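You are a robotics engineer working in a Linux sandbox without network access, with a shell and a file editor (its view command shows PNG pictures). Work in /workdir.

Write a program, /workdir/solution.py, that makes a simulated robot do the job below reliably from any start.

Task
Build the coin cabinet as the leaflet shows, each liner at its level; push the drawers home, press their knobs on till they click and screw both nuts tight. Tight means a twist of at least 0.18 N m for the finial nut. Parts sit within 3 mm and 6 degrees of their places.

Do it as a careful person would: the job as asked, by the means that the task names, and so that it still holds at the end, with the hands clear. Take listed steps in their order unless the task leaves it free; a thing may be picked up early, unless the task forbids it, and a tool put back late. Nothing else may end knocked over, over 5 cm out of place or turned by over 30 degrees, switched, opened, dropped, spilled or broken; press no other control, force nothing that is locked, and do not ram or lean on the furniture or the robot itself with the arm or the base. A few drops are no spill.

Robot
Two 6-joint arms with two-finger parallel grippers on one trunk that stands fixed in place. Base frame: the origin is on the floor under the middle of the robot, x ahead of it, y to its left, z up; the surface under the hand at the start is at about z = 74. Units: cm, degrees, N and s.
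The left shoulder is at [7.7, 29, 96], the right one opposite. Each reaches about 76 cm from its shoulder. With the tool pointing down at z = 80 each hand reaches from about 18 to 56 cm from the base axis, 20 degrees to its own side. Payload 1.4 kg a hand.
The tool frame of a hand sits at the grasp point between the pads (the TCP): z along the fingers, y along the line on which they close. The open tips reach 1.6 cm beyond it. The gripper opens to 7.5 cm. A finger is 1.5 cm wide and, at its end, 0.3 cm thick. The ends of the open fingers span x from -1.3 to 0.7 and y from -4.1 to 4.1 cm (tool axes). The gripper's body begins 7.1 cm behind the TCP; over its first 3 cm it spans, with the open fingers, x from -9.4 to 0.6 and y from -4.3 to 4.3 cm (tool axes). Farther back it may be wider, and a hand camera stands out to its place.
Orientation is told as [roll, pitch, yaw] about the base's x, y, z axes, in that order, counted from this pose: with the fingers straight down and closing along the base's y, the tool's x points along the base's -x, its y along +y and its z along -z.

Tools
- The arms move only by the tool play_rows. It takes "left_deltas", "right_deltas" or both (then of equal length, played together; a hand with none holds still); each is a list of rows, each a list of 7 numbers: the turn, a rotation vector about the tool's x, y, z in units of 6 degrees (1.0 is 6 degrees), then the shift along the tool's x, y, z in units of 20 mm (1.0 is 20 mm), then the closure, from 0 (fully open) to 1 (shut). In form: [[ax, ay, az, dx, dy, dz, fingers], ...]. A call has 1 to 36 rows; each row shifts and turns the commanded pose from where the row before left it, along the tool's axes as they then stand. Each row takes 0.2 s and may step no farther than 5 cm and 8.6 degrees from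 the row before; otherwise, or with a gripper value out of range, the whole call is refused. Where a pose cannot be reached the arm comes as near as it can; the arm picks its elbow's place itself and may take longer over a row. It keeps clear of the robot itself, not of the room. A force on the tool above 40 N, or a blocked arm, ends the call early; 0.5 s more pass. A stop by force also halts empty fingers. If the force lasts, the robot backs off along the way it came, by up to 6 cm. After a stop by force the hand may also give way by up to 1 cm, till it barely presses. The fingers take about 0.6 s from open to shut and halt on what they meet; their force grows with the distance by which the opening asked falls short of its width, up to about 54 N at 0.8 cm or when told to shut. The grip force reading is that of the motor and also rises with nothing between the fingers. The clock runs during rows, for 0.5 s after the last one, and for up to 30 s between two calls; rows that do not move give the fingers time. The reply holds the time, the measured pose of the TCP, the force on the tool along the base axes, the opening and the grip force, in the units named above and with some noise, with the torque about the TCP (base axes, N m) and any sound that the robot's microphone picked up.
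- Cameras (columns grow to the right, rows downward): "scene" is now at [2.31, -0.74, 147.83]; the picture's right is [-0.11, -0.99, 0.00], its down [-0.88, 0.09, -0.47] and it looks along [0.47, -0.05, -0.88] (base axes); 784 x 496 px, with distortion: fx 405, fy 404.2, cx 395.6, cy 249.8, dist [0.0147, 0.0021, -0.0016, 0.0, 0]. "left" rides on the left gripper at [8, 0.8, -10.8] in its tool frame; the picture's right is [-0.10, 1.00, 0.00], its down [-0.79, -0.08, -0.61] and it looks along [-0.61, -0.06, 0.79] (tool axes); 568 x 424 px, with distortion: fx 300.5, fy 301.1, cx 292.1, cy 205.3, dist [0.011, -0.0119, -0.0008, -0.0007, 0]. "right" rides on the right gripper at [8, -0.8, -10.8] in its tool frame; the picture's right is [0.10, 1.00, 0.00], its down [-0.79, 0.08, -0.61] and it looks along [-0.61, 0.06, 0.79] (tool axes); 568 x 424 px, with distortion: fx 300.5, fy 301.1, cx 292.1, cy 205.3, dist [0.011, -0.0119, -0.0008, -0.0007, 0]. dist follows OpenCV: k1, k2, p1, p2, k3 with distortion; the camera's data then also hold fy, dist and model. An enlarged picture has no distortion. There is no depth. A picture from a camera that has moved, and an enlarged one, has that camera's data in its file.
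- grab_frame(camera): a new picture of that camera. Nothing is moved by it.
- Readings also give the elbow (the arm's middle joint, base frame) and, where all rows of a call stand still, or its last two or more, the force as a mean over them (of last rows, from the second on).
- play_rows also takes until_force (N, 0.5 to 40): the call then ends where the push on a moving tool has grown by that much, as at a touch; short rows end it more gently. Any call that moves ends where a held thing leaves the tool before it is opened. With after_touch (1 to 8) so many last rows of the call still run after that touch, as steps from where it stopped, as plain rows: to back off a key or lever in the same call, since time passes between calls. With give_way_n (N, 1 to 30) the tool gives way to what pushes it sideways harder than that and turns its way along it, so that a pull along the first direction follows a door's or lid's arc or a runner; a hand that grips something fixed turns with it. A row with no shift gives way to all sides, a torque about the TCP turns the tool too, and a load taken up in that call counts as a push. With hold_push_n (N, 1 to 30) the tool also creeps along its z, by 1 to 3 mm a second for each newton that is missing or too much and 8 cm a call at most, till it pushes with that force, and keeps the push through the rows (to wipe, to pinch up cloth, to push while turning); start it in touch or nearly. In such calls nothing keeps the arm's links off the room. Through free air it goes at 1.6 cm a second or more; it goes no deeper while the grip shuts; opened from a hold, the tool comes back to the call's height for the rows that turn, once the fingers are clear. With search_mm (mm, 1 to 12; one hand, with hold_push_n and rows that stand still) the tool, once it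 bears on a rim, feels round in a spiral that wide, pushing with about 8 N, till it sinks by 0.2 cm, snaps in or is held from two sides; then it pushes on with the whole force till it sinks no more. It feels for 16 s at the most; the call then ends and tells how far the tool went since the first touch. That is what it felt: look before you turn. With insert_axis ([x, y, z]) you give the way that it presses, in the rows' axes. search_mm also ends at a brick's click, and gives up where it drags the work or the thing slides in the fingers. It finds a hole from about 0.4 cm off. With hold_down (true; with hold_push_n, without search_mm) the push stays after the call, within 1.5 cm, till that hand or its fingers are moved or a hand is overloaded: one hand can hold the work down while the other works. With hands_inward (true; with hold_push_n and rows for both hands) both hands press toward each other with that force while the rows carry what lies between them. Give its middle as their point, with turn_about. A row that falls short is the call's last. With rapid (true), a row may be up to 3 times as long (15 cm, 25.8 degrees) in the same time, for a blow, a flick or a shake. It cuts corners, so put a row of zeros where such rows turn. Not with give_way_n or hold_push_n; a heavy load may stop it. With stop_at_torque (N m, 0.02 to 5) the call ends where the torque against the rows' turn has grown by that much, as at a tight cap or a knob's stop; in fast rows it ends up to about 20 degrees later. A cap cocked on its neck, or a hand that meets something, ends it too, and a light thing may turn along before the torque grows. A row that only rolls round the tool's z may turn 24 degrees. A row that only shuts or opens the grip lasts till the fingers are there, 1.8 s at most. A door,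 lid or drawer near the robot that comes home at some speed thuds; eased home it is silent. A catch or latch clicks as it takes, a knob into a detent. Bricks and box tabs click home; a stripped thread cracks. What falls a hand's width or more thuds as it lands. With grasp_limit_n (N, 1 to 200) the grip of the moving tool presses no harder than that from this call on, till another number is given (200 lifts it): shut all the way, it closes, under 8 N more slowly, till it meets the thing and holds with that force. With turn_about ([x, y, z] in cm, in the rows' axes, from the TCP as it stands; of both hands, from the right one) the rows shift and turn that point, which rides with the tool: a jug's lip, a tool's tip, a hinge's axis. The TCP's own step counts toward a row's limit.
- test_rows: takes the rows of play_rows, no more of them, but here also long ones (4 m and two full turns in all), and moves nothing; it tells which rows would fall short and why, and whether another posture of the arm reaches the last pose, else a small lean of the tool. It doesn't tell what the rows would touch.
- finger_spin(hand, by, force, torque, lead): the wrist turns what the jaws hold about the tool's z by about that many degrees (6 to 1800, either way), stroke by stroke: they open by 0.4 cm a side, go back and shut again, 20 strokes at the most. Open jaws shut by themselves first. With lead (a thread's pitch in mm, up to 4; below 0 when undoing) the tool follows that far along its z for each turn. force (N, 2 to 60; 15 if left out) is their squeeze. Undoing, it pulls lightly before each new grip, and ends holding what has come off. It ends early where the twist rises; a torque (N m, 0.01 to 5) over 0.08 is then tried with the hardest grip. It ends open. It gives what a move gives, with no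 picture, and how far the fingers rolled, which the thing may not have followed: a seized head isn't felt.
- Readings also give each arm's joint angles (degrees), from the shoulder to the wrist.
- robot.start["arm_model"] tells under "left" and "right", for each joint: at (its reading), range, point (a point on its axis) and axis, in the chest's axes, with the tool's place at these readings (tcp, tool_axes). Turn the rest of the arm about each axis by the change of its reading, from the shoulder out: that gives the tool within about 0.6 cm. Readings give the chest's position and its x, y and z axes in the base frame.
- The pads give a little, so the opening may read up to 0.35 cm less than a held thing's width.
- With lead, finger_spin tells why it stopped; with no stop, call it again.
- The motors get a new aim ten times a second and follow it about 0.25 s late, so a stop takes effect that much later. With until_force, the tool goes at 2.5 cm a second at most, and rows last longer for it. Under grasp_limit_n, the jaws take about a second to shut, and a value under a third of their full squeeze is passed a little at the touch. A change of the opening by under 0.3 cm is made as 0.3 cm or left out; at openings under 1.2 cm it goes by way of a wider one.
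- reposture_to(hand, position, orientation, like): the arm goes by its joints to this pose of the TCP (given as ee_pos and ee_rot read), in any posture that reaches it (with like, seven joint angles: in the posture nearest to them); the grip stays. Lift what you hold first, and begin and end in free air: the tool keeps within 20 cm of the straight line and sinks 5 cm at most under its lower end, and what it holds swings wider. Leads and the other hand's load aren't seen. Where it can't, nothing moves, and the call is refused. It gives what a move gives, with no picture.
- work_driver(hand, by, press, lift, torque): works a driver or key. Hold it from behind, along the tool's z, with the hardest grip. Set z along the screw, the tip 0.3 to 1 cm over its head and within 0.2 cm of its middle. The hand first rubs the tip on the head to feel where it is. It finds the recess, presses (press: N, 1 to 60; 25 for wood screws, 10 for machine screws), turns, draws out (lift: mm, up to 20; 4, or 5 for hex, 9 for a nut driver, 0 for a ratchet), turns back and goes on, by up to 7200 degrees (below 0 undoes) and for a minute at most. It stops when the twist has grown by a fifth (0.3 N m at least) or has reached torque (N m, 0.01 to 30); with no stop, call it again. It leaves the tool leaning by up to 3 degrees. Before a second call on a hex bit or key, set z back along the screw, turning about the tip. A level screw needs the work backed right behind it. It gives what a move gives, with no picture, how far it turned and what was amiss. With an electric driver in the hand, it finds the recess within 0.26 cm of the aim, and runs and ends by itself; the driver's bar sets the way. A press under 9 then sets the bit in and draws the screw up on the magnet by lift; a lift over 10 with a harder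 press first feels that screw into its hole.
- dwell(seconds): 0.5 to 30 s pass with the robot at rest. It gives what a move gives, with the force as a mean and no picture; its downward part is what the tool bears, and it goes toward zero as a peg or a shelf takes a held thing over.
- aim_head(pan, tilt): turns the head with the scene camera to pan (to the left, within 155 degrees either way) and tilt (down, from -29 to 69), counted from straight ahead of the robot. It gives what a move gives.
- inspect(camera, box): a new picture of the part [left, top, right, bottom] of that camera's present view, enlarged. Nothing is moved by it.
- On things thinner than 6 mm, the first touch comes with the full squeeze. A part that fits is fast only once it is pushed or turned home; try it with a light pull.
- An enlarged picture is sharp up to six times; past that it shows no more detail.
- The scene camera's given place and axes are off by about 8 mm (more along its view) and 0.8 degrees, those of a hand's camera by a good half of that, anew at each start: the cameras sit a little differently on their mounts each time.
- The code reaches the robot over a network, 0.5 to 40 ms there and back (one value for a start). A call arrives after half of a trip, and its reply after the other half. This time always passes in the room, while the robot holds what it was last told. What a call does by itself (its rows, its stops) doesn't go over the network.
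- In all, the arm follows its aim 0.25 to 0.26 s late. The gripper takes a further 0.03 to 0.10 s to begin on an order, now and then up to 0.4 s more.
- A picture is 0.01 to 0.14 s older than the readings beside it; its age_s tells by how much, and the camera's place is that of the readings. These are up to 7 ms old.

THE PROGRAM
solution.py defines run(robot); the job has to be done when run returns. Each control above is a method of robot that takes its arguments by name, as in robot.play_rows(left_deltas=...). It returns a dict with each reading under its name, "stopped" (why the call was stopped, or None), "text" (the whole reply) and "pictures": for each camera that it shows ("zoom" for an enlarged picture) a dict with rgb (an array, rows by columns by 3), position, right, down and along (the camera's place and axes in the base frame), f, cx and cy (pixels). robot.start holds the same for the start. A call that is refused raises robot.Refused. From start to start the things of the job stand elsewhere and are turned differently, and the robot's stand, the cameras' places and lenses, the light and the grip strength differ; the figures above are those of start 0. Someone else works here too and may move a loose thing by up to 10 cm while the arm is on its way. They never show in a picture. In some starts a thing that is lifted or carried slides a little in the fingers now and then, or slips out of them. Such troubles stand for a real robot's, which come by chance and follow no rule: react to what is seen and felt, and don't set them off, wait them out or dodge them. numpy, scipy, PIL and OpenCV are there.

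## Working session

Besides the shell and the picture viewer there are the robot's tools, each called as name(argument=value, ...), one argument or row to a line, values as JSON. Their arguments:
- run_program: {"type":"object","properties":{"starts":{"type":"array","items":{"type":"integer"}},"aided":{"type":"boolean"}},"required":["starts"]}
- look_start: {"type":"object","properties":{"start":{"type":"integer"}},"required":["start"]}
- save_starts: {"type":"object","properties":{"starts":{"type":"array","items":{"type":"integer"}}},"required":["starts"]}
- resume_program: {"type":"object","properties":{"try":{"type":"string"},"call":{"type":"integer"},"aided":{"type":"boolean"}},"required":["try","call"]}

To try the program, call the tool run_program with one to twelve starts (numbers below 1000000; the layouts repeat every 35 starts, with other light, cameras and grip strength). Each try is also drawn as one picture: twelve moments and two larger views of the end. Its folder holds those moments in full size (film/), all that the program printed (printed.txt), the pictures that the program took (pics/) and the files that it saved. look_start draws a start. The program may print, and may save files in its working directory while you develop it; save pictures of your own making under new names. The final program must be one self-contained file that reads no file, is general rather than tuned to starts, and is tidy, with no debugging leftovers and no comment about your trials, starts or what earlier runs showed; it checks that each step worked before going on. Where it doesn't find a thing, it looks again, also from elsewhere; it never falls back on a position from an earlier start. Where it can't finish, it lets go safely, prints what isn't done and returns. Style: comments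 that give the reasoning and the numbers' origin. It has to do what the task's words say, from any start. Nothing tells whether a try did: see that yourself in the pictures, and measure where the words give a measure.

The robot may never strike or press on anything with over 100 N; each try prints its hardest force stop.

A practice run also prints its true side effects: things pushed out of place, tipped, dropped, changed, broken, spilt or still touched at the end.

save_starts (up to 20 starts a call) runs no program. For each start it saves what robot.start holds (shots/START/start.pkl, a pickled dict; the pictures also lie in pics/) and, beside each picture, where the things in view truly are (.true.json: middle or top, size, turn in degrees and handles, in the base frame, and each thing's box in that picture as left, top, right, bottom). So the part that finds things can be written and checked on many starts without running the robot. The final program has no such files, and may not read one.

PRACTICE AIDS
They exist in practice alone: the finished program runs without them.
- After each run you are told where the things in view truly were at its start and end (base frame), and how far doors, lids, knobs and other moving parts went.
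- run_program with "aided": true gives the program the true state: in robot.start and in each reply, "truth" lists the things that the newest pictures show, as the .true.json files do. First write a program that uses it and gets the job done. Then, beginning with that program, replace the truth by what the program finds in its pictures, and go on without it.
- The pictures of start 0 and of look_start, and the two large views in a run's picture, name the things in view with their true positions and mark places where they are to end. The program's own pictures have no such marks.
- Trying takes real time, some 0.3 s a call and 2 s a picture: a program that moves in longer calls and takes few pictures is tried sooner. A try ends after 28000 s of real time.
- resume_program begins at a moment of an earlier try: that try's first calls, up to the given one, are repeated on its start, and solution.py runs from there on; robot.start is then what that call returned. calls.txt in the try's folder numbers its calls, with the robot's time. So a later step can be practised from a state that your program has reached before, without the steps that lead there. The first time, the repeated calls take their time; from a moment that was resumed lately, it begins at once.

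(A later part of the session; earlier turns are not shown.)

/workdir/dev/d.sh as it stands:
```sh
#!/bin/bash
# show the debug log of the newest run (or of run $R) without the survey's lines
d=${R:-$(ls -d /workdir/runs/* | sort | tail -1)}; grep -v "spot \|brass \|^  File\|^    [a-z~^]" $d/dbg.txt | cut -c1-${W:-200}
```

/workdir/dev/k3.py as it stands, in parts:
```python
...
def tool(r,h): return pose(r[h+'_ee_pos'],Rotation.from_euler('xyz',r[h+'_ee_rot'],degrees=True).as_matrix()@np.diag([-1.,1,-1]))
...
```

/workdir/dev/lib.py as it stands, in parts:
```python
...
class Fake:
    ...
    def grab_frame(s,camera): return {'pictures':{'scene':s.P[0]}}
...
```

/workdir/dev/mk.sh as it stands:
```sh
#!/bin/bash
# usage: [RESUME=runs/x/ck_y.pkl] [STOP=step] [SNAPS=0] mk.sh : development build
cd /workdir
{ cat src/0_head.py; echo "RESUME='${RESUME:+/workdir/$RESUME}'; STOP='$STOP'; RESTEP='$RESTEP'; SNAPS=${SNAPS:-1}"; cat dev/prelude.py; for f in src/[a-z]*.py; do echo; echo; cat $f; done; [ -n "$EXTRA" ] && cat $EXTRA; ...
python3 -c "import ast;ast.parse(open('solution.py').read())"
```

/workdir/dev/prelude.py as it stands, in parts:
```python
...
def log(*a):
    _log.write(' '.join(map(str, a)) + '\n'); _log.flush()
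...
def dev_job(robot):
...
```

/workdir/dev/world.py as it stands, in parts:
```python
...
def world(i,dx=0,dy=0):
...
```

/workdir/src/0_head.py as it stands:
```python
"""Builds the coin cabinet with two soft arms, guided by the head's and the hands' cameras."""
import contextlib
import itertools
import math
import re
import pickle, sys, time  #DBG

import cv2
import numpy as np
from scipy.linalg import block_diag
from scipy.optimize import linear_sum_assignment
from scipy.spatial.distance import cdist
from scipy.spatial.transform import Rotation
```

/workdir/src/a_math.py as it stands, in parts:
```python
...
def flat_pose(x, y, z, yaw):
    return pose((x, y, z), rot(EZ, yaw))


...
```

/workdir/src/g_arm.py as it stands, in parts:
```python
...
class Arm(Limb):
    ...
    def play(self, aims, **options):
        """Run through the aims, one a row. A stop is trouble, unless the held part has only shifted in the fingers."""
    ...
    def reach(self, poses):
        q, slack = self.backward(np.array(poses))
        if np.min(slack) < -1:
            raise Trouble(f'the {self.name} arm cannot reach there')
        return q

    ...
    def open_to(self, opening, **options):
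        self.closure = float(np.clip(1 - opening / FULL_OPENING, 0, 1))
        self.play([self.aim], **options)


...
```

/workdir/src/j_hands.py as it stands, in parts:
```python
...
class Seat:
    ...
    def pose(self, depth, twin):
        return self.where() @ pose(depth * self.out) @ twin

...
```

```bash
cd /workdir; W=420 dev/d.sh
```

```text
travel right 3 legs to [ 24.93 -33.24 112.24] [-10. -30.  95.  80.   0.   0.] lag [-0.99 -0.01 -0.59  1.1   0.34 -0.48]
q [-38.51  39.55  67.21  74.4   -2.11 101.83] tool [43.04  4.93 90.83] open 4.17 aim-q [-0.08  0.24 -0.16 -0.13  0.68 -0.12] tq [0.01 0.02 0.01] F [ 1.52 -1.22  0.9 ]
tilt 0 11 [-37.44  51.06  46.67  83.23  -0.98  48.83] [-38.27  38.6   68.25  74.1   -0.99 108.  ]
tilt -8 39 [ -31.48   42.2    61.43   80.28    6.55 -113.37] [-35.38  42.14  61.47  80.52  -8.32 111.12]
tilt -16 35 [ -34.39   44.75   56.78   82.86   14.7  -104.55] [-32.5   45.06  56.29  83.61 -16.44 102.34]
tilt 8 8 [-41.11  49.11  51.75  82.64   6.55  69.02] [-40.87  34.3   76.84  66.58   6.31 111.57]
tilt 16 7 [-43.97  49.46  53.38  82.44  14.35  71.76] [-43.66  31.98  82.81  60.32  13.89 109.3 ]
travel left 2 legs to [42.85  4.03 94.05] [ -32.   43.   53.   88.    7. -114.] lag [ 0.05 -0.01 -0.14 -0.02  0.4  -0.41]
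q [ -31.56   42.22   61.49   80.18    6.71 -113.65] tool [43.11  4.51 91.1 ] open 4.17 aim-q [ 0.01 -0.18 -0.04  0.08  0.07  0.48] tq [-0.03  0.06 -0.02] F [ 4.9 -3.7  0.7]
 look #1 c1372 False [0.44, 0.42, 0.44] left [ 0.09 -0.06 -0.09 -0.08 -0.15 -0.06] 
      plinth [ 0.06 -0.02  0.    0.    0.    0.15] 0.00/0 | 87 0 0 0 0 0 0
q [ -31.56   42.22   61.49   80.18    6.71 -113.65] tool [43.11  4.51 91.1 ] open 4.17 aim-q [ 0.01 -0.18 -0.04  0.08  0.07  0.48] tq [-0.03  0.06 -0.02] F [ 4.9 -3.7  0.7]
q [ -31.46   42.14   61.67   80.36    6.59 -113.58] tool [43.01  4.62 91.08] open 2.55 aim-q [-0.09 -0.1  -0.22 -0.1   0.19  0.41] tq [-0.05  0.04 -0.02] F [-0.69 -0.04  0.  ]
q [-35.66  42.81  60.49  79.45  -9.01  97.98] tool [43.29  5.07 91.05] open 2.55 aim-q [ 0.07 -0.27  0.48 -0.32  0.34  0.92] tq [ 0.02 -0.07  0.07] F [-6.7  3.7 -3.9]
truth [([43.0, 4.7, 90.3], 39.0)]
q [ -31.5    42.67   60.8    80.29    7.2  -113.47] tool [43.39  4.58 91.05] open 4.14 aim-q [-0.07 -0.41  0.74 -0.03 -0.49  0.12] tq [ 0.02 -0.04 -0.02] F [ 4.2 -2.6  1. ]
q [ -31.54   42.31   61.45   80.24    6.77 -113.44] tool [43.11  4.55 91.05] open 4.14 aim-q [-0.01  0.08 -0.13  0.03  0.09  0.05] tq [ 0.01 -0.01 -0.02] F [ 5.  -2.8  0.7]
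q [ -31.75   42.41   60.94   81.14    6.67 -113.42] tool [42.85  4.48 91.2 ] open 2.52 aim-q [ 0.2  -0.03  0.38 -0.87  0.19  0.03] tq [-0.01  0.02  0.  ] F [ 0.35  0.   -0.25]
q [-35.8   42.84  60.24  79.63  -8.92  97.84] tool [43.26  5.   91.14] open 2.52 aim-q [ 0.19 -0.28  0.86 -0.62  0.27  1.06] tq [-0.05 -0.02  0.09] F [ 0.4 -0.1  1.1]
truth [([43.0, 4.7, 90.2], -178.0)]
q [ -31.58   42.6    60.84   80.54    6.78 -113.29] tool [43.17  4.47 91.1 ] open 4.2 aim-q [ 0.01 -0.33  0.84 -0.41 -0.07 -0.07] tq [ 0.04 -0.04 -0.06] F [ 5.1 -3.1  1. ]
q [ -31.55   42.33   61.48   80.49    6.76 -113.3 ] tool [42.99  4.6  91.02] open 4.2 aim-q [-0.02  0.03 -0.05 -0.23 -0.02 -0.04] tq [0.02 0.01 0.01] F [ 2.7 -2.2  0. ]
q [ -31.6    42.51   61.09   80.91    6.66 -113.56] tool [42.95  4.56 91.06] open 2.52 aim-q [ 0.02 -0.15  0.34 -0.65  0.08  0.23] tq [-0.06 -0.04 -0.08] F [-0.9   0.55 -0.02]
q [-35.81  43.04  60.09  79.77  -8.79  97.85] tool [43.27  5.03 91.06] open 2.49 aim-q [ 0.2  -0.48  1.14 -0.89  0.15  1.04] tq [-0.06 -0.12  0.08] F [-5.7  4.2  0. ]
truth [([43.0, 4.7, 90.2], -30.0)]
q [ -31.64   42.58   60.78   80.94    6.65 -113.57] tool [43.03  4.47 91.15] open 4.2 aim-q [ 0.07 -0.31  1.04 -0.94  0.07  0.22] tq [ 0.06  0.01 -0.04] F [ 4.4 -3.4  2.2]
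q [ -31.63   42.33   61.69   80.31    6.74 -113.58] tool [42.96  4.55 90.93] open 4.2 aim-q [ 0.11 -0.2   0.34 -0.44 -0.09  0.26] tq [-0.02  0.01  0.02] F [ 3.9 -2.9  0.5]
q [ -31.56   42.26   61.83   80.2     6.65 -113.49] tool [42.97  4.58 90.93] open 2.55 aim-q [ 0.03 -0.13  0.21 -0.33 -0.    0.17] tq [-0.02 -0.02 -0.02] F [-0.47  0.14  0.29]
q [-35.75  42.63  61.09  79.    -9.01  98.38] tool [43.24  5.02 90.92] open 2.49 aim-q [ 0.15 -0.08  0.29 -0.25  0.36  0.51] tq [-0.06 -0.09  0.06] F [-7.4  4.6 -0.8]
truth [([43.0, 4.7, 90.1], 120.0)]
q [ -31.53   42.84   60.93   80.29    6.75 -113.15] tool [43.22  4.48 90.88] open 4.2 aim-q [-0.04 -0.57  1.02 -0.43 -0.04 -0.21] tq [ 0.01 -0.03 -0.02] F [-0.6  0.4  0. ]
q [ -31.76   41.96   62.15   79.76    6.82 -113.84] tool [43.    4.45 91.  ] open 4.2 aim-q [ 0.27  0.69 -0.49  0.07 -0.17  0.47] tq [-0.01 -0.02 -0.03] F [-1.9  2.  -0.5]
q [ -31.56   42.11   62.08   80.08    6.54 -113.69] tool [42.93  4.57 90.93] open 2.55 aim-q [ 0.07  0.54 -0.43 -0.25  0.11  0.32] tq [0.03 0.05 0.01] F [-0.3   0.51  0.17]
q [-35.57  42.71  61.14  78.83  -9.12  98.05] tool [43.31  5.11 90.84] open 2.49 aim-q [-0.03 -0.15  0.37 -0.23  0.47  0.84] tq [-0.05 -0.12  0.04] F [-5.8  4.2 -0.2]
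truth [([43.0, 4.7, 90.1], -90.0)]
q [ -31.34   43.08   60.6    80.32    6.56 -113.34] tool [43.39  4.5  90.85] open 4.2 aim-q [-0.23 -0.81  1.48 -0.59  0.16 -0.01] tq [-0.02 -0.02 -0.01] F [-0.6  0.  -1.2]
q [ -31.5    42.46   61.76   80.01    6.57 -113.33] tool [43.05  4.56 90.81] open 4.2 aim-q [-0.    0.06 -0.12 -0.1   0.1  -0.02] tq [ 0.02 -0.02  0.03] F [ 3.3 -2.4  0.3]
q [ -31.68   42.02   62.25   79.89    6.59 -113.6 ] tool [42.89  4.5  90.92] open 2.52 aim-q [ 0.18  0.49 -0.61  0.01  0.08  0.25] tq [ 0.04  0.11 -0.01] F [ 2.46 -1.37  0.66]
q [-35.79  43.17  60.37  79.48  -8.88  97.89] tool [43.26  5.02 90.83] open 2.49 aim-q [ 0.18 -0.61  1.27 -1.01  0.23  1.  ] tq [-0.1  -0.12  0.06] F [-6.7  3.7 -0.1]
truth [([43.0, 4.7, 90.0], 60.0)]
q [ -31.68   42.49   61.56   80.04    6.74 -113.39] tool [43.06  4.45 90.87] open 4.2 aim-q [ 0.1  -0.21  0.65 -0.45 -0.02  0.03] tq [-0.01 -0.04 -0.03] F [ 4.8 -3.3  0.1]
q [ -31.62   42.46   61.75   79.99    6.69 -113.55] tool [43.04  4.5  90.81] open 4.2 aim-q [ 0.02 -0.12  0.27 -0.26  0.04  0.18] tq [ 0.   -0.03 -0.04] F [ 0.4 -0.4  0.2]
q [ -31.56   42.27   61.69   80.27    6.57 -113.39] tool [42.97  4.54 90.98] open 2.55 aim-q [-0.04  0.06  0.33 -0.54  0.16  0.03] tq [-0.02 -0.03  0.02] F [-1.56  0.88 -0.34]
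q [-35.85  42.55  61.48  78.45  -8.65  97.84] tool [43.29  5.03 90.82] open 2.49 aim-q [ 0.24  0.01  0.3  -0.12 -0.    1.05] tq [-0.1  -0.15  0.01] F [-6.1  3.4 -0.1]
truth [([43.0, 4.7, 89.9], -150.0)]
q [ -31.59   42.86   61.13   80.21    6.69 -113.52] tool [43.17  4.45 90.78] open 4.2 aim-q [ 0.02 -0.58  1.21 -0.75  0.03  0.16] tq [-0.01 -0.02 -0.01] F [ 2.4 -1.8 -0.6]
q [ -31.59   42.72   61.5    80.16    6.62 -113.43] tool [43.05  4.5  90.73] open 4.2 aim-q [ 0.01 -0.27  0.48 -0.47  0.09  0.03] tq [ 0.04 -0.01 -0.01] F [ 3.9 -3.  -0.2]
q [ -31.67   42.36   61.83   80.17    6.62 -113.42] tool [42.91  4.5  90.85] open 2.52 aim-q [ 0.09  0.09  0.15 -0.49  0.09  0.01] tq [-0.04  0.03  0.03] F [-0.32  0.26  0.01]
q [-35.89  42.75  61.18  78.64  -8.74  97.72] tool [43.27  4.97 90.8 ] open 2.49 aim-q [ 0.28 -0.18  0.72 -0.44  0.09  1.17] tq [-0.15 -0.08  0.  ] F [ 0.4 -0.2  1.2]
truth [([43.0, 4.7, 89.9], 0.0)]
q [ -31.73   42.57   61.54   79.77    6.72 -113.41] tool [43.14  4.35 90.82] open 4.2 aim-q [ 0.15 -0.29  0.94 -0.44 -0.    0.05] tq [-0.01  0.   -0.03] F [ 4.9 -2.   0.8]
q [ -31.68   42.36   62.26   79.57    6.7  -113.41] tool [42.98  4.48 90.66] open 4.2 aim-q [ 0.08 -0.09  0.32 -0.46  0.03  0.01] tq [ 0.04  0.   -0.03] F [ 5.2 -3.5  1.7]
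q [ -31.71   42.21   62.39   79.65    6.56 -113.54] tool [42.89  4.47 90.72] open 2.52 aim-q [ 0.11  0.06  0.19 -0.54  0.17  0.14] tq [ 0.    0.06 -0.02] F [ 1.29 -0.66  0.43]
q [-35.62  42.73  61.56  78.33  -8.93  97.9 ] tool [43.34  5.12 90.64] open 2.49 aim-q [ 0.01 -0.16  0.47 -0.27  0.28  0.99] tq [-0.01 -0.08  0.05] F [0.8 0.7 0.2]
truth [([43.0, 4.7, 89.8], 150.0)]
q [ -31.51   42.35   62.33   79.38    6.64 -113.42] tool [43.09  4.55 90.64] open 4.2 aim-q [-0.06 -0.06  0.28 -0.19  0.08  0.06] tq [ 0.04 -0.02 -0.03] F [ 5.6 -3.7  0.1]
q [ -31.51   42.35   62.33   79.38    6.64 -113.42] tool [43.09  4.55 90.64] open 4.2 aim-q [0. 0. 0. 0. 0. 0.] tq [ 0.04 -0.02 -0.03] F [ 5.6 -3.7  0.1]
q [ -31.52   42.13   62.59   79.58    6.65 -113.55] tool [42.95  4.64 90.69] open 2.55 aim-q [ 0.    0.22 -0.26 -0.2  -0.    0.13] tq [0.02 0.04 0.  ] F [ 1.63 -0.93  0.3 ]
q [-35.61  43.03  61.12  78.73  -9.09  98.05] tool [43.32  5.08 90.61] open 2.52 aim-q [-0.   -0.46  1.05 -0.8   0.45  0.84] tq [ 0.07 -0.02  0.07] F [ 0.  -1.9  0.8]
truth [([43.0, 4.7, 89.8], -60.0)]
q [ -31.6    43.03   61.14   79.88    6.64 -113.41] tool [43.26  4.37 90.65] open 4.2 aim-q [ 0.03 -0.74  1.6  -0.83  0.07  0.05] tq [ 0.02  0.01 -0.08] F [ 2.8 -3.5 -0.5]
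q [ -31.53   42.59   62.28   79.48    6.63 -113.28] tool [43.03  4.56 90.48] open 4.2 aim-q [-0.05 -0.08 -0.03 -0.17  0.07 -0.1 ] tq [ 0.06  0.   -0.03] F [ 3.7 -3.2  0.3]
q [ -31.6    42.5    62.34   79.67    6.66 -113.57] tool [42.94  4.57 90.52] open 2.55 aim-q [ 0.02  0.01 -0.08 -0.37  0.04  0.19] tq [-0.03 -0.01 -0.03] F [-0.41  0.07  0.02]
      REPLY play_rows stopped in row 19 (left hand): the torque grew by the amount asked; the commanded pose is now the measured one {'stopped in row 19 (left hand)': 'the torque grew by the amount asked; the commanded pose is now the measured one'}
q [-33.36  44.85  58.22  69.82  -0.61  -6.41] tool [42.82  4.95 90.6 ] open 2.52 aim-q [0. 0. 0. 0. 0. 0.] tq [ 0.01  0.05 -0.05] F [ 7.  -4.7  2.4]
truth [([43.0, 4.7, 89.7], -159.0)]
=== CHECKPOINT exp2 call 1439 real 252 t 1791.5
```

```bash
cd /workdir; cat > dev/x3.py <<'E'


def run(robot):
    job, resume = dev_job(robot)
    arm = job.left; nut = next(n for n in job.nuts if n.parent is job.plinth)
    def show(r=None):
        log('q', arm.q, 'tool', arm.tool.T[:3, 3], 'open', arm.opening, 'aim-q', arm.aim - arm.q, 'tq', arm.torque, 'F', arm.force)
    def truth():
        r = job.robot.grab_frame(camera='right')
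        log('   truth', [{k: v for k, v in t.items() if k not in ('size', 'name', 'tilt')} for t in r.get('truth', []) if t['name'] in ('finial nut', 'cabinet top') and t['centre'][2] > 85])
    arm.open_to(0, grasp_limit_n=40); show(); truth()
    c = nut.world[:3, 3]; T = arm.tool.T
    for a in np.arange(1, 22, 1.0):
        arm.play([arm.reach(pose(c) @ flat_pose(0, 0, 0, -a) @ pose(-c) @ T)] * 3)
        log(a); show()
        if a % 3 == 0: truth()
    log(arm.heard)
E
RESUME=runs/034_start0/ck_exp2.pkl EXTRA=dev/x3.py dev/mk.sh
```

```text
(no output)
```

resume_program(
  try="034_start0",
  call=1439,
  aided=true,
)

```text
start 0: the program ran to its end; ended at 1817 s after 30 calls; force stops 0; side effects: cc nut1 is still touched; picture: runs/035_start0/film.png
truly, at the start (base frame, cm): cabinet plinth middle [51.1, -2.7, 82.0], turned -92.0 degrees; cabinet side middle [52.9, 35.8, 80.8], turned 179.0 degrees; cabinet side middle [52.6, 17.8, 80.8], turned 179.0 degrees; cabinet back middle [58.2, 26.8, 80.5], turned -91.0 degrees; coin drawer middle [31.9, 34.6, 75.9], turned -91.0 degrees; dime liner middle [42.1, -19.7, 75.7], turned -90.0 degrees; coin drawer middle [31.7, 19.6, 75.9], turned -91.0 degrees; cent liner middle [28.6, -13.6, 75.7], turned -116.0 degrees; coin drawer middle [44.3, 34.5, 75.9], turned -91.0 degrees; nickel liner middle [42.1, -32.7, 75.7], turned -90.0 degrees; coin drawer middle [44.1, 19.5, 75.9], turned -91.0 degrees; quarter liner middle [31.3, -32.7, 75.7], turned -90.0 degrees; cabinet top middle [54.3, -22.3, 76.8], turned -90.0 degrees; name board middle [58.7, -39.0, 76.8], turned -90.0 degrees; drawer knob middle [30.6, -45.1, 75.7], turned -134.0 degrees; drawer knob middle [34.7, -42.7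, 76.1], turned -90.0 degrees
truly, at the end (base frame, cm): cabinet plinth middle [40.5, -1.3, 82.0], turned -112.0 degrees; cabinet side middle [42.9, 4.5, 81.4], turned -112.0 degrees; cabinet side middle [38.2, -7.1, 81.4], turned 68.0 degrees; coin drawer middle [40.0, -1.0, 79.9], turned -112.0 degrees; coin drawer middle [39.9, -1.1, 76.9], turned -112.0 degrees; coin drawer middle [39.9, -1.1, 85.5], turned -112.0 degrees; coin drawer middle [40.0, -1.0, 82.7], turned -112.0 degrees; cabinet top middle [40.5, -1.2, 88.6], turned -112.0 degrees; name board middle [51.7, -39.0, 76.8], turned -95.0 degrees; drawer knob middle [35.0, 0.9, 77.0], turned 68.0 degrees; drawer knob middle [35.0, 0.9, 85.6], turned 68.0 degrees; drawer knob middle [35.0, 1.0, 82.8], turned -112.0 degrees; drawer knob middle [35.0, 1.0, 80.0], turned -112.0 degrees; finial nut middle [42.8, -33.4, 75.9], turned -59.0 degrees; finial nut middle [43.0, 4.7, 89.7], turned -174.0 degrees; drawer parts board middle [42.8, 26.7, 75.6], turned -92.0 degrees
```

```bash
cd /workdir; W=420 dev/d.sh | paste -sd'\n' | grep -v "^[0-9]"
```

```text
q [-33.33  44.99  58.06  69.94  -0.62  -6.39] tool [42.83  4.96 90.57] open 2.49 aim-q [-0.02 -0.14  0.17 -0.13  0.01 -0.02] tq [ 0.01 -0.01  0.04] F [-0.67  0.29  0.05]
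   truth [{'centre': [40.5, -1.2, 88.6], 'yaw': -112.0, 'foot_top_z': [87.4, 89.8]}, {'centre': [43.0, 4.7, 89.7], 'yaw': -159.0, 'foot_top_z': [88.6, 90.9]}]
q [-33.37  45.    58.04  69.95  -0.63  -6.32] tool [42.82  4.94 90.57] open 2.49 aim-q [-0.01 -0.    0.   -0.   -0.13  0.89] tq [-0.06  0.02  0.1 ] F [-2.57  1.03  0.03]
q [-33.43  44.97  58.12  69.9   -0.68  -5.89] tool [42.79  4.92 90.55] open 2.49 aim-q [ 0.02  0.03 -0.1   0.06 -0.21  1.41] tq [ 0.07 -0.08  0.16] F [ 0.86 -1.21  1.45]
q [-33.42  45.05  57.93  70.02  -0.88  -5.09] tool [42.81  4.92 90.58] open 2.49 aim-q [-0.02 -0.04  0.08 -0.05 -0.14  1.56] tq [ 0.11 -0.13  0.15] F [-5.36  2.66 -0.04]
   truth [{'centre': [40.5, -1.2, 88.6], 'yaw': -112.0, 'foot_top_z': [87.4, 89.8]}, {'centre': [43.0, 4.7, 89.7], 'yaw': -160.0, 'foot_top_z': [88.6, 90.9]}]
q [-33.47  45.05  57.95  70.01  -1.01  -4.05] tool [42.81  4.93 90.57] open 2.49 aim-q [-0.01 -0.03  0.05 -0.03 -0.15  1.47] tq [ 0.06 -0.05  0.22] F [-3.76  1.48  0.01]
q [-33.46  45.1   57.88  70.04  -1.09  -3.33] tool [42.84  4.95 90.56] open 2.49 aim-q [-0.07 -0.08  0.11 -0.05 -0.2   1.71] tq [ 0.05 -0.11  0.2 ] F [-5.68  2.86  0.06]
q [-33.55  45.1   57.87  70.06  -1.18  -2.63] tool [42.81  4.92 90.56] open 2.49 aim-q [-0.01 -0.08  0.1  -0.05 -0.25  1.96] tq [ 0.06 -0.11  0.26] F [-5.03  2.36  0.09]
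   truth [{'centre': [40.5, -1.2, 88.6], 'yaw': -112.0, 'foot_top_z': [87.4, 89.8]}, {'centre': [43.0, 4.7, 89.7], 'yaw': -163.0, 'foot_top_z': [88.6, 90.9]}]
q [-33.63  45.43  57.31  70.51  -1.3   -1.72] tool [42.8   4.89 90.56] open 2.49 aim-q [ 0.04 -0.4   0.66 -0.48 -0.26  2.  ] tq [ 0.03 -0.08  0.21] F [-6.46  3.49  0.12]
q [-33.6   45.31  57.45  70.42  -1.54  -0.49] tool [42.82  4.94 90.59] open 2.49 aim-q [-0.04 -0.27  0.51 -0.37 -0.15  1.73] tq [ 0.13 -0.08  0.26] F [-1.02 -0.68 -0.18]
q [-33.68  45.35  57.43  70.42  -1.6    0.02] tool [42.81  4.9  90.57] open 2.49 aim-q [ 0.01 -0.31  0.52 -0.35 -0.23  2.17] tq [ 0.05 -0.09  0.23] F [-4.14  1.76  0.08]
   truth [{'centre': [40.5, -1.2, 88.6], 'yaw': -112.0, 'foot_top_z': [87.4, 89.8]}, {'centre': [43.0, 4.7, 89.7], 'yaw': -166.0, 'foot_top_z': [88.6, 90.9]}]
q [-33.73  45.34  57.42  70.47  -1.71   0.96] tool [42.8   4.91 90.58] open 2.49 aim-q [ 0.02 -0.3   0.52 -0.37 -0.25  2.18] tq [ 0.14 -0.05  0.25] F [ 1.96 -2.09  0.95]
q [-33.76  45.36  57.39  70.52  -1.86   2.23] tool [42.81  4.93 90.58] open 2.49 aim-q [ 0.01 -0.31  0.55 -0.4  -0.23  1.87] tq [0.11 0.   0.29] F [ 2.94 -3.08  1.71]
q [-33.85  45.43  57.25  70.62  -1.95   2.93] tool [42.8   4.89 90.59] open 2.49 aim-q [ 0.06 -0.38  0.69 -0.48 -0.28  2.12] tq [ 0.13 -0.04  0.21] F [-5.49  2.9  -0.3 ]
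   truth [{'centre': [40.5, -1.2, 88.6], 'yaw': -112.0, 'foot_top_z': [87.4, 89.8]}, {'centre': [43.0, 4.7, 89.7], 'yaw': -169.0, 'foot_top_z': [88.6, 90.9]}]
q [-33.92  45.55  57.05  70.81  -2.04   3.76] tool [42.78  4.88 90.58] open 2.49 aim-q [ 0.09 -0.51  0.88 -0.64 -0.32  2.25] tq [0.   0.13 0.27] F [ 2.85 -1.72  2.08]
q [-33.86  45.63  56.95  70.89  -2.25   4.71] tool [42.83  4.92 90.57] open 2.49 aim-q [ 0.   -0.58  0.99 -0.69 -0.25  2.25] tq [ 0.1  -0.15  0.35] F [-4.92  2.29 -0.05]
q [-33.97  45.64  56.91  70.93  -2.34   5.49] tool [42.8   4.88 90.57] open 2.49 aim-q [ 0.07 -0.6   1.02 -0.7  -0.29  2.42] tq [-0.01  0.03  0.31] F [-4.24  2.08 -0.15]
   truth [{'centre': [40.5, -1.2, 88.6], 'yaw': -112.0, 'foot_top_z': [87.4, 89.8]}, {'centre': [43.0, 4.7, 89.7], 'yaw': -171.0, 'foot_top_z': [88.6, 90.9]}]
q [-34.    45.38  57.35  70.62  -2.48   6.56] tool [42.8   4.89 90.58] open 2.49 aim-q [ 0.06 -0.33  0.59 -0.35 -0.27  2.31] tq [0.1  0.05 0.32] F [-1.07  0.11  1.37]
q [-34.05  45.57  57.03  70.87  -2.55   7.3 ] tool [42.81  4.88 90.57] open 2.49 aim-q [ 0.08 -0.53  0.91 -0.57 -0.33  2.52] tq [0.02 0.07 0.34] F [-5.35  2.77  0.16]
q [-34.16  45.53  57.1   70.87  -2.57   8.29] tool [42.79  4.88 90.57] open 2.49 aim-q [ 0.14 -0.49  0.84 -0.53 -0.45  2.48] tq [-0.02  0.09  0.33] F [ 2.77 -1.46  2.4 ]
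   truth [{'centre': [40.5, -1.2, 88.6], 'yaw': -112.0, 'foot_top_z': [87.4, 89.8]}, {'centre': [43.0, 4.7, 89.7], 'yaw': -173.0, 'foot_top_z': [88.6, 90.9]}]
q [-34.12  45.76  56.73  71.17  -2.76   9.23] tool [42.84  4.91 90.56] open 2.49 aim-q [ 0.07 -0.72  1.21 -0.79 -0.39  2.5 ] tq [ 0.15 -0.19  0.33] F [-3.78  1.89  0.45]
q [-34.05  45.68  56.85  71.11  -3.    10.39] tool [42.88  4.97 90.57] open 2.49 aim-q [-0.04 -0.65  1.11 -0.7  -0.27  2.29] tq [ 0.15 -0.05  0.32] F [-0.26 -0.76  0.44]
q [-34.26  45.87  56.55  71.33  -2.96  11.07] tool [42.84  4.86 90.55] open 2.49 aim-q [ 0.14 -0.85  1.41 -0.87 -0.44  2.57] tq [ 0.06 -0.12  0.34] F [-5.37  3.12 -0.06]
   truth [{'centre': [40.5, -1.2, 88.6], 'yaw': -112.0, 'foot_top_z': [87.4, 89.8]}, {'centre': [43.0, 4.7, 89.7], 'yaw': -174.0, 'foot_top_z': [88.6, 90.9]}]
```

```bash
cd /workdir; sed -i 's/np.arange(1, 22, 1.0)/np.arange(5, 100, 5.0)/; s/if a % 3 == 0: truth/if a % 10 == 0: truth/; s/grasp_limit_n=40/grasp_limit_n=200/; s/log(a); show()/log(a, arm.heard, "roll %.1f lag %.2f" % (arm.q[5], (arm.aim - arm.q)[5]), arm.torque, arm.force)/' dev/x3.py;  RESUME=runs/034_start0/ck_exp2.pkl EXTRA=dev/x3.py dev/mk.sh
```

```text
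(no output)
```

resume_program(
  try="034_start0",
  call=1439,
  aided=true,
)

```text
start 0: the program ran to its end; ended at 1814 s after 30 calls; force stops 0; side effects: cc nut1 is still touched; picture: runs/036_start0/film.png
truly, at the start (base frame, cm): cabinet plinth middle [51.1, -2.7, 82.0], turned -92.0 degrees; cabinet side middle [52.9, 35.8, 80.8], turned 179.0 degrees; cabinet side middle [52.6, 17.8, 80.8], turned 179.0 degrees; cabinet back middle [58.2, 26.8, 80.5], turned -91.0 degrees; coin drawer middle [31.9, 34.6, 75.9], turned -91.0 degrees; dime liner middle [42.1, -19.7, 75.7], turned -90.0 degrees; coin drawer middle [31.7, 19.6, 75.9], turned -91.0 degrees; cent liner middle [28.6, -13.6, 75.7], turned -116.0 degrees; coin drawer middle [44.3, 34.5, 75.9], turned -91.0 degrees; nickel liner middle [42.1, -32.7, 75.7], turned -90.0 degrees; coin drawer middle [44.1, 19.5, 75.9], turned -91.0 degrees; quarter liner middle [31.3, -32.7, 75.7], turned -90.0 degrees; cabinet top middle [54.3, -22.3, 76.8], turned -90.0 degrees; name board middle [58.7, -39.0, 76.8], turned -90.0 degrees; drawer knob middle [30.6, -45.1, 75.7], turned -134.0 degrees; drawer knob middle [34.7, -42.7, 76.1], turned -90.0 degrees
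truly, at the end (base frame, cm): cabinet plinth middle [40.5, -1.3, 82.0], turned -112.0 degrees; cabinet side middle [42.9, 4.5, 81.4], turned -112.0 degrees; cabinet side middle [38.2, -7.1, 81.4], turned 68.0 degrees; coin drawer middle [40.0, -1.0, 79.9], turned -112.0 degrees; coin drawer middle [39.9, -1.1, 76.9], turned -112.0 degrees; coin drawer middle [39.9, -1.1, 85.5], turned -112.0 degrees; coin drawer middle [40.0, -1.0, 82.7], turned -112.0 degrees; cabinet top middle [40.5, -1.2, 88.6], turned -112.0 degrees; name board middle [51.7, -39.0, 76.8], turned -95.0 degrees; drawer knob middle [35.0, 0.9, 77.0], turned 68.0 degrees; drawer knob middle [35.0, 0.9, 85.6], turned 68.0 degrees; drawer knob middle [35.0, 1.0, 82.8], turned -112.0 degrees; drawer knob middle [35.0, 1.0, 80.0], turned -112.0 degrees; finial nut middle [42.8, -33.4, 75.9], turned -59.0 degrees; finial nut middle [43.0, 4.7, 89.7], turned 169.0 degrees; drawer parts board middle [42.8, 26.7, 75.6], turned -92.0 degrees
```

```bash
cd /workdir; W=220 dev/d.sh
```

```text
q [-33.3   44.96  58.15  69.88  -0.62  -6.35] tool [42.84  4.99 90.55] open 2.46 aim-q [-0.06 -0.11  0.08 -0.06  0.02 -0.06] tq [ 0.06 -0.06  0.04] F [-0.55  0.23 -0.07]
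   truth [{'centre': [40.5, -1.2, 88.6], 'yaw': -112.0, 'foot_top_z': [87.4, 89.8]}, {'centre': [43.0, 4.7, 89.7], 'yaw': -159.0, 'foot_top_z': [88.6, 90.9]}]
5.0  roll -3.2 lag 1.60 [ 0.24 -0.07  0.22] [ 1.59 -1.97  0.29]
10.0  roll 1.1 lag 2.12 [ 0.01 -0.04  0.27] [-1.63  0.21 -0.19]
   truth [{'centre': [40.5, -1.2, 88.6], 'yaw': -112.0, 'foot_top_z': [87.4, 89.8]}, {'centre': [43.0, 4.7, 89.7], 'yaw': -167.0, 'foot_top_z': [88.6, 90.9]}]
15.0  roll 5.8 lag 2.15 [ 0.05 -0.01  0.33] [-0.29 -0.24  0.23]
20.0  roll 10.1 lag 2.58 [ 0.07 -0.16  0.39] [-4.68  1.68  0.42]
   truth [{'centre': [40.5, -1.2, 88.6], 'yaw': -112.0, 'foot_top_z': [87.4, 89.8]}, {'centre': [43.0, 4.7, 89.7], 'yaw': -176.0, 'foot_top_z': [88.6, 90.9]}]
25.0  roll 14.2 lag 3.28 [0.04 0.13 0.45] [ 3.7  -3.83  2.34]
30.0  roll 18.9 lag 3.36 [ 0.11 -0.34  0.53] [-4.26  0.89  0.6 ]
   truth [{'centre': [40.5, -1.2, 88.6], 'yaw': -112.0, 'foot_top_z': [87.4, 89.8]}, {'centre': [43.0, 4.7, 89.7], 'yaw': 175.0, 'foot_top_z': [88.6, 90.9]}]
35.0  roll 23.1 lag 3.99 [ 0.14 -0.22  0.55] [-5.67  2.37  0.24]
40.0  roll 28.8 lag 3.13 [ 0.11 -0.2   0.45] [-1.83 -0.32  0.29]
   truth [{'centre': [40.5, -1.2, 88.6], 'yaw': -112.0, 'foot_top_z': [87.4, 89.8]}, {'centre': [43.0, 4.7, 89.7], 'yaw': 171.0, 'foot_top_z': [88.6, 90.9]}]
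45.0  roll 34.1 lag 2.63 [ 0.13 -0.2   0.39] [ 2.15 -3.15  1.32]
50.0  roll 39.7 lag 1.95 [ 0.09 -0.18  0.25] [ 3.79 -4.17  1.99]
   truth [{'centre': [40.5, -1.2, 88.6], 'yaw': -112.0, 'foot_top_z': [87.4, 89.8]}, {'centre': [43.0, 4.7, 89.7], 'yaw': 171.0, 'foot_top_z': [88.6, 90.9]}]
55.0  roll 44.5 lag 2.00 [ 0.09 -0.32  0.26] [-3.67  0.87 -0.01]
60.0  roll 48.3 lag 3.07 [ 0.03 -0.05  0.44] [-0.96 -1.04  0.77]
   truth [{'centre': [40.5, -1.2, 88.6], 'yaw': -112.0, 'foot_top_z': [87.4, 89.8]}, {'centre': [43.0, 4.7, 89.7], 'yaw': 171.0, 'foot_top_z': [88.6, 90.9]}]
65.0  roll 52.3 lag 3.98 [ 0.08 -0.06  0.62] [-1.93 -0.88 -0.08]
70.0  roll 58.1 lag 3.19 [ 0.03 -0.26  0.52] [-3.8   0.47  0.22]
   truth [{'centre': [40.5, -1.2, 88.6], 'yaw': -112.0, 'foot_top_z': [87.4, 89.8]}, {'centre': [43.0, 4.7, 89.7], 'yaw': 170.0, 'foot_top_z': [88.6, 90.9]}]
75.0  roll 63.6 lag 2.62 [-0.04 -0.39  0.41] [ 3.69 -3.9   2.77]
80.0  roll 69.1 lag 2.08 [-0.07 -0.34  0.26] [-5.28  2.11 -0.09]
   truth [{'centre': [40.5, -1.2, 88.6], 'yaw': -112.0, 'foot_top_z': [87.4, 89.8]}, {'centre': [43.0, 4.7, 89.7], 'yaw': 169.0, 'foot_top_z': [88.6, 90.9]}]
85.0  roll 74.6 lag 1.55 [-0.03 -0.03  0.19] [ 0.4  -1.58  1.59]
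90.0  roll 78.3 lag 2.90 [-0.12 -0.23  0.42] [-2.66  0.02  0.01]
   truth [{'centre': [40.5, -1.2, 88.6], 'yaw': -112.0, 'foot_top_z': [87.4, 89.8]}, {'centre': [43.0, 4.7, 89.7], 'yaw': 169.0, 'foot_top_z': [88.6, 90.9]}]
95.0  roll 82.7 lag 3.55 [ 0.08 -0.07  0.6 ] [ 1.37 -2.87  1.7 ]
```

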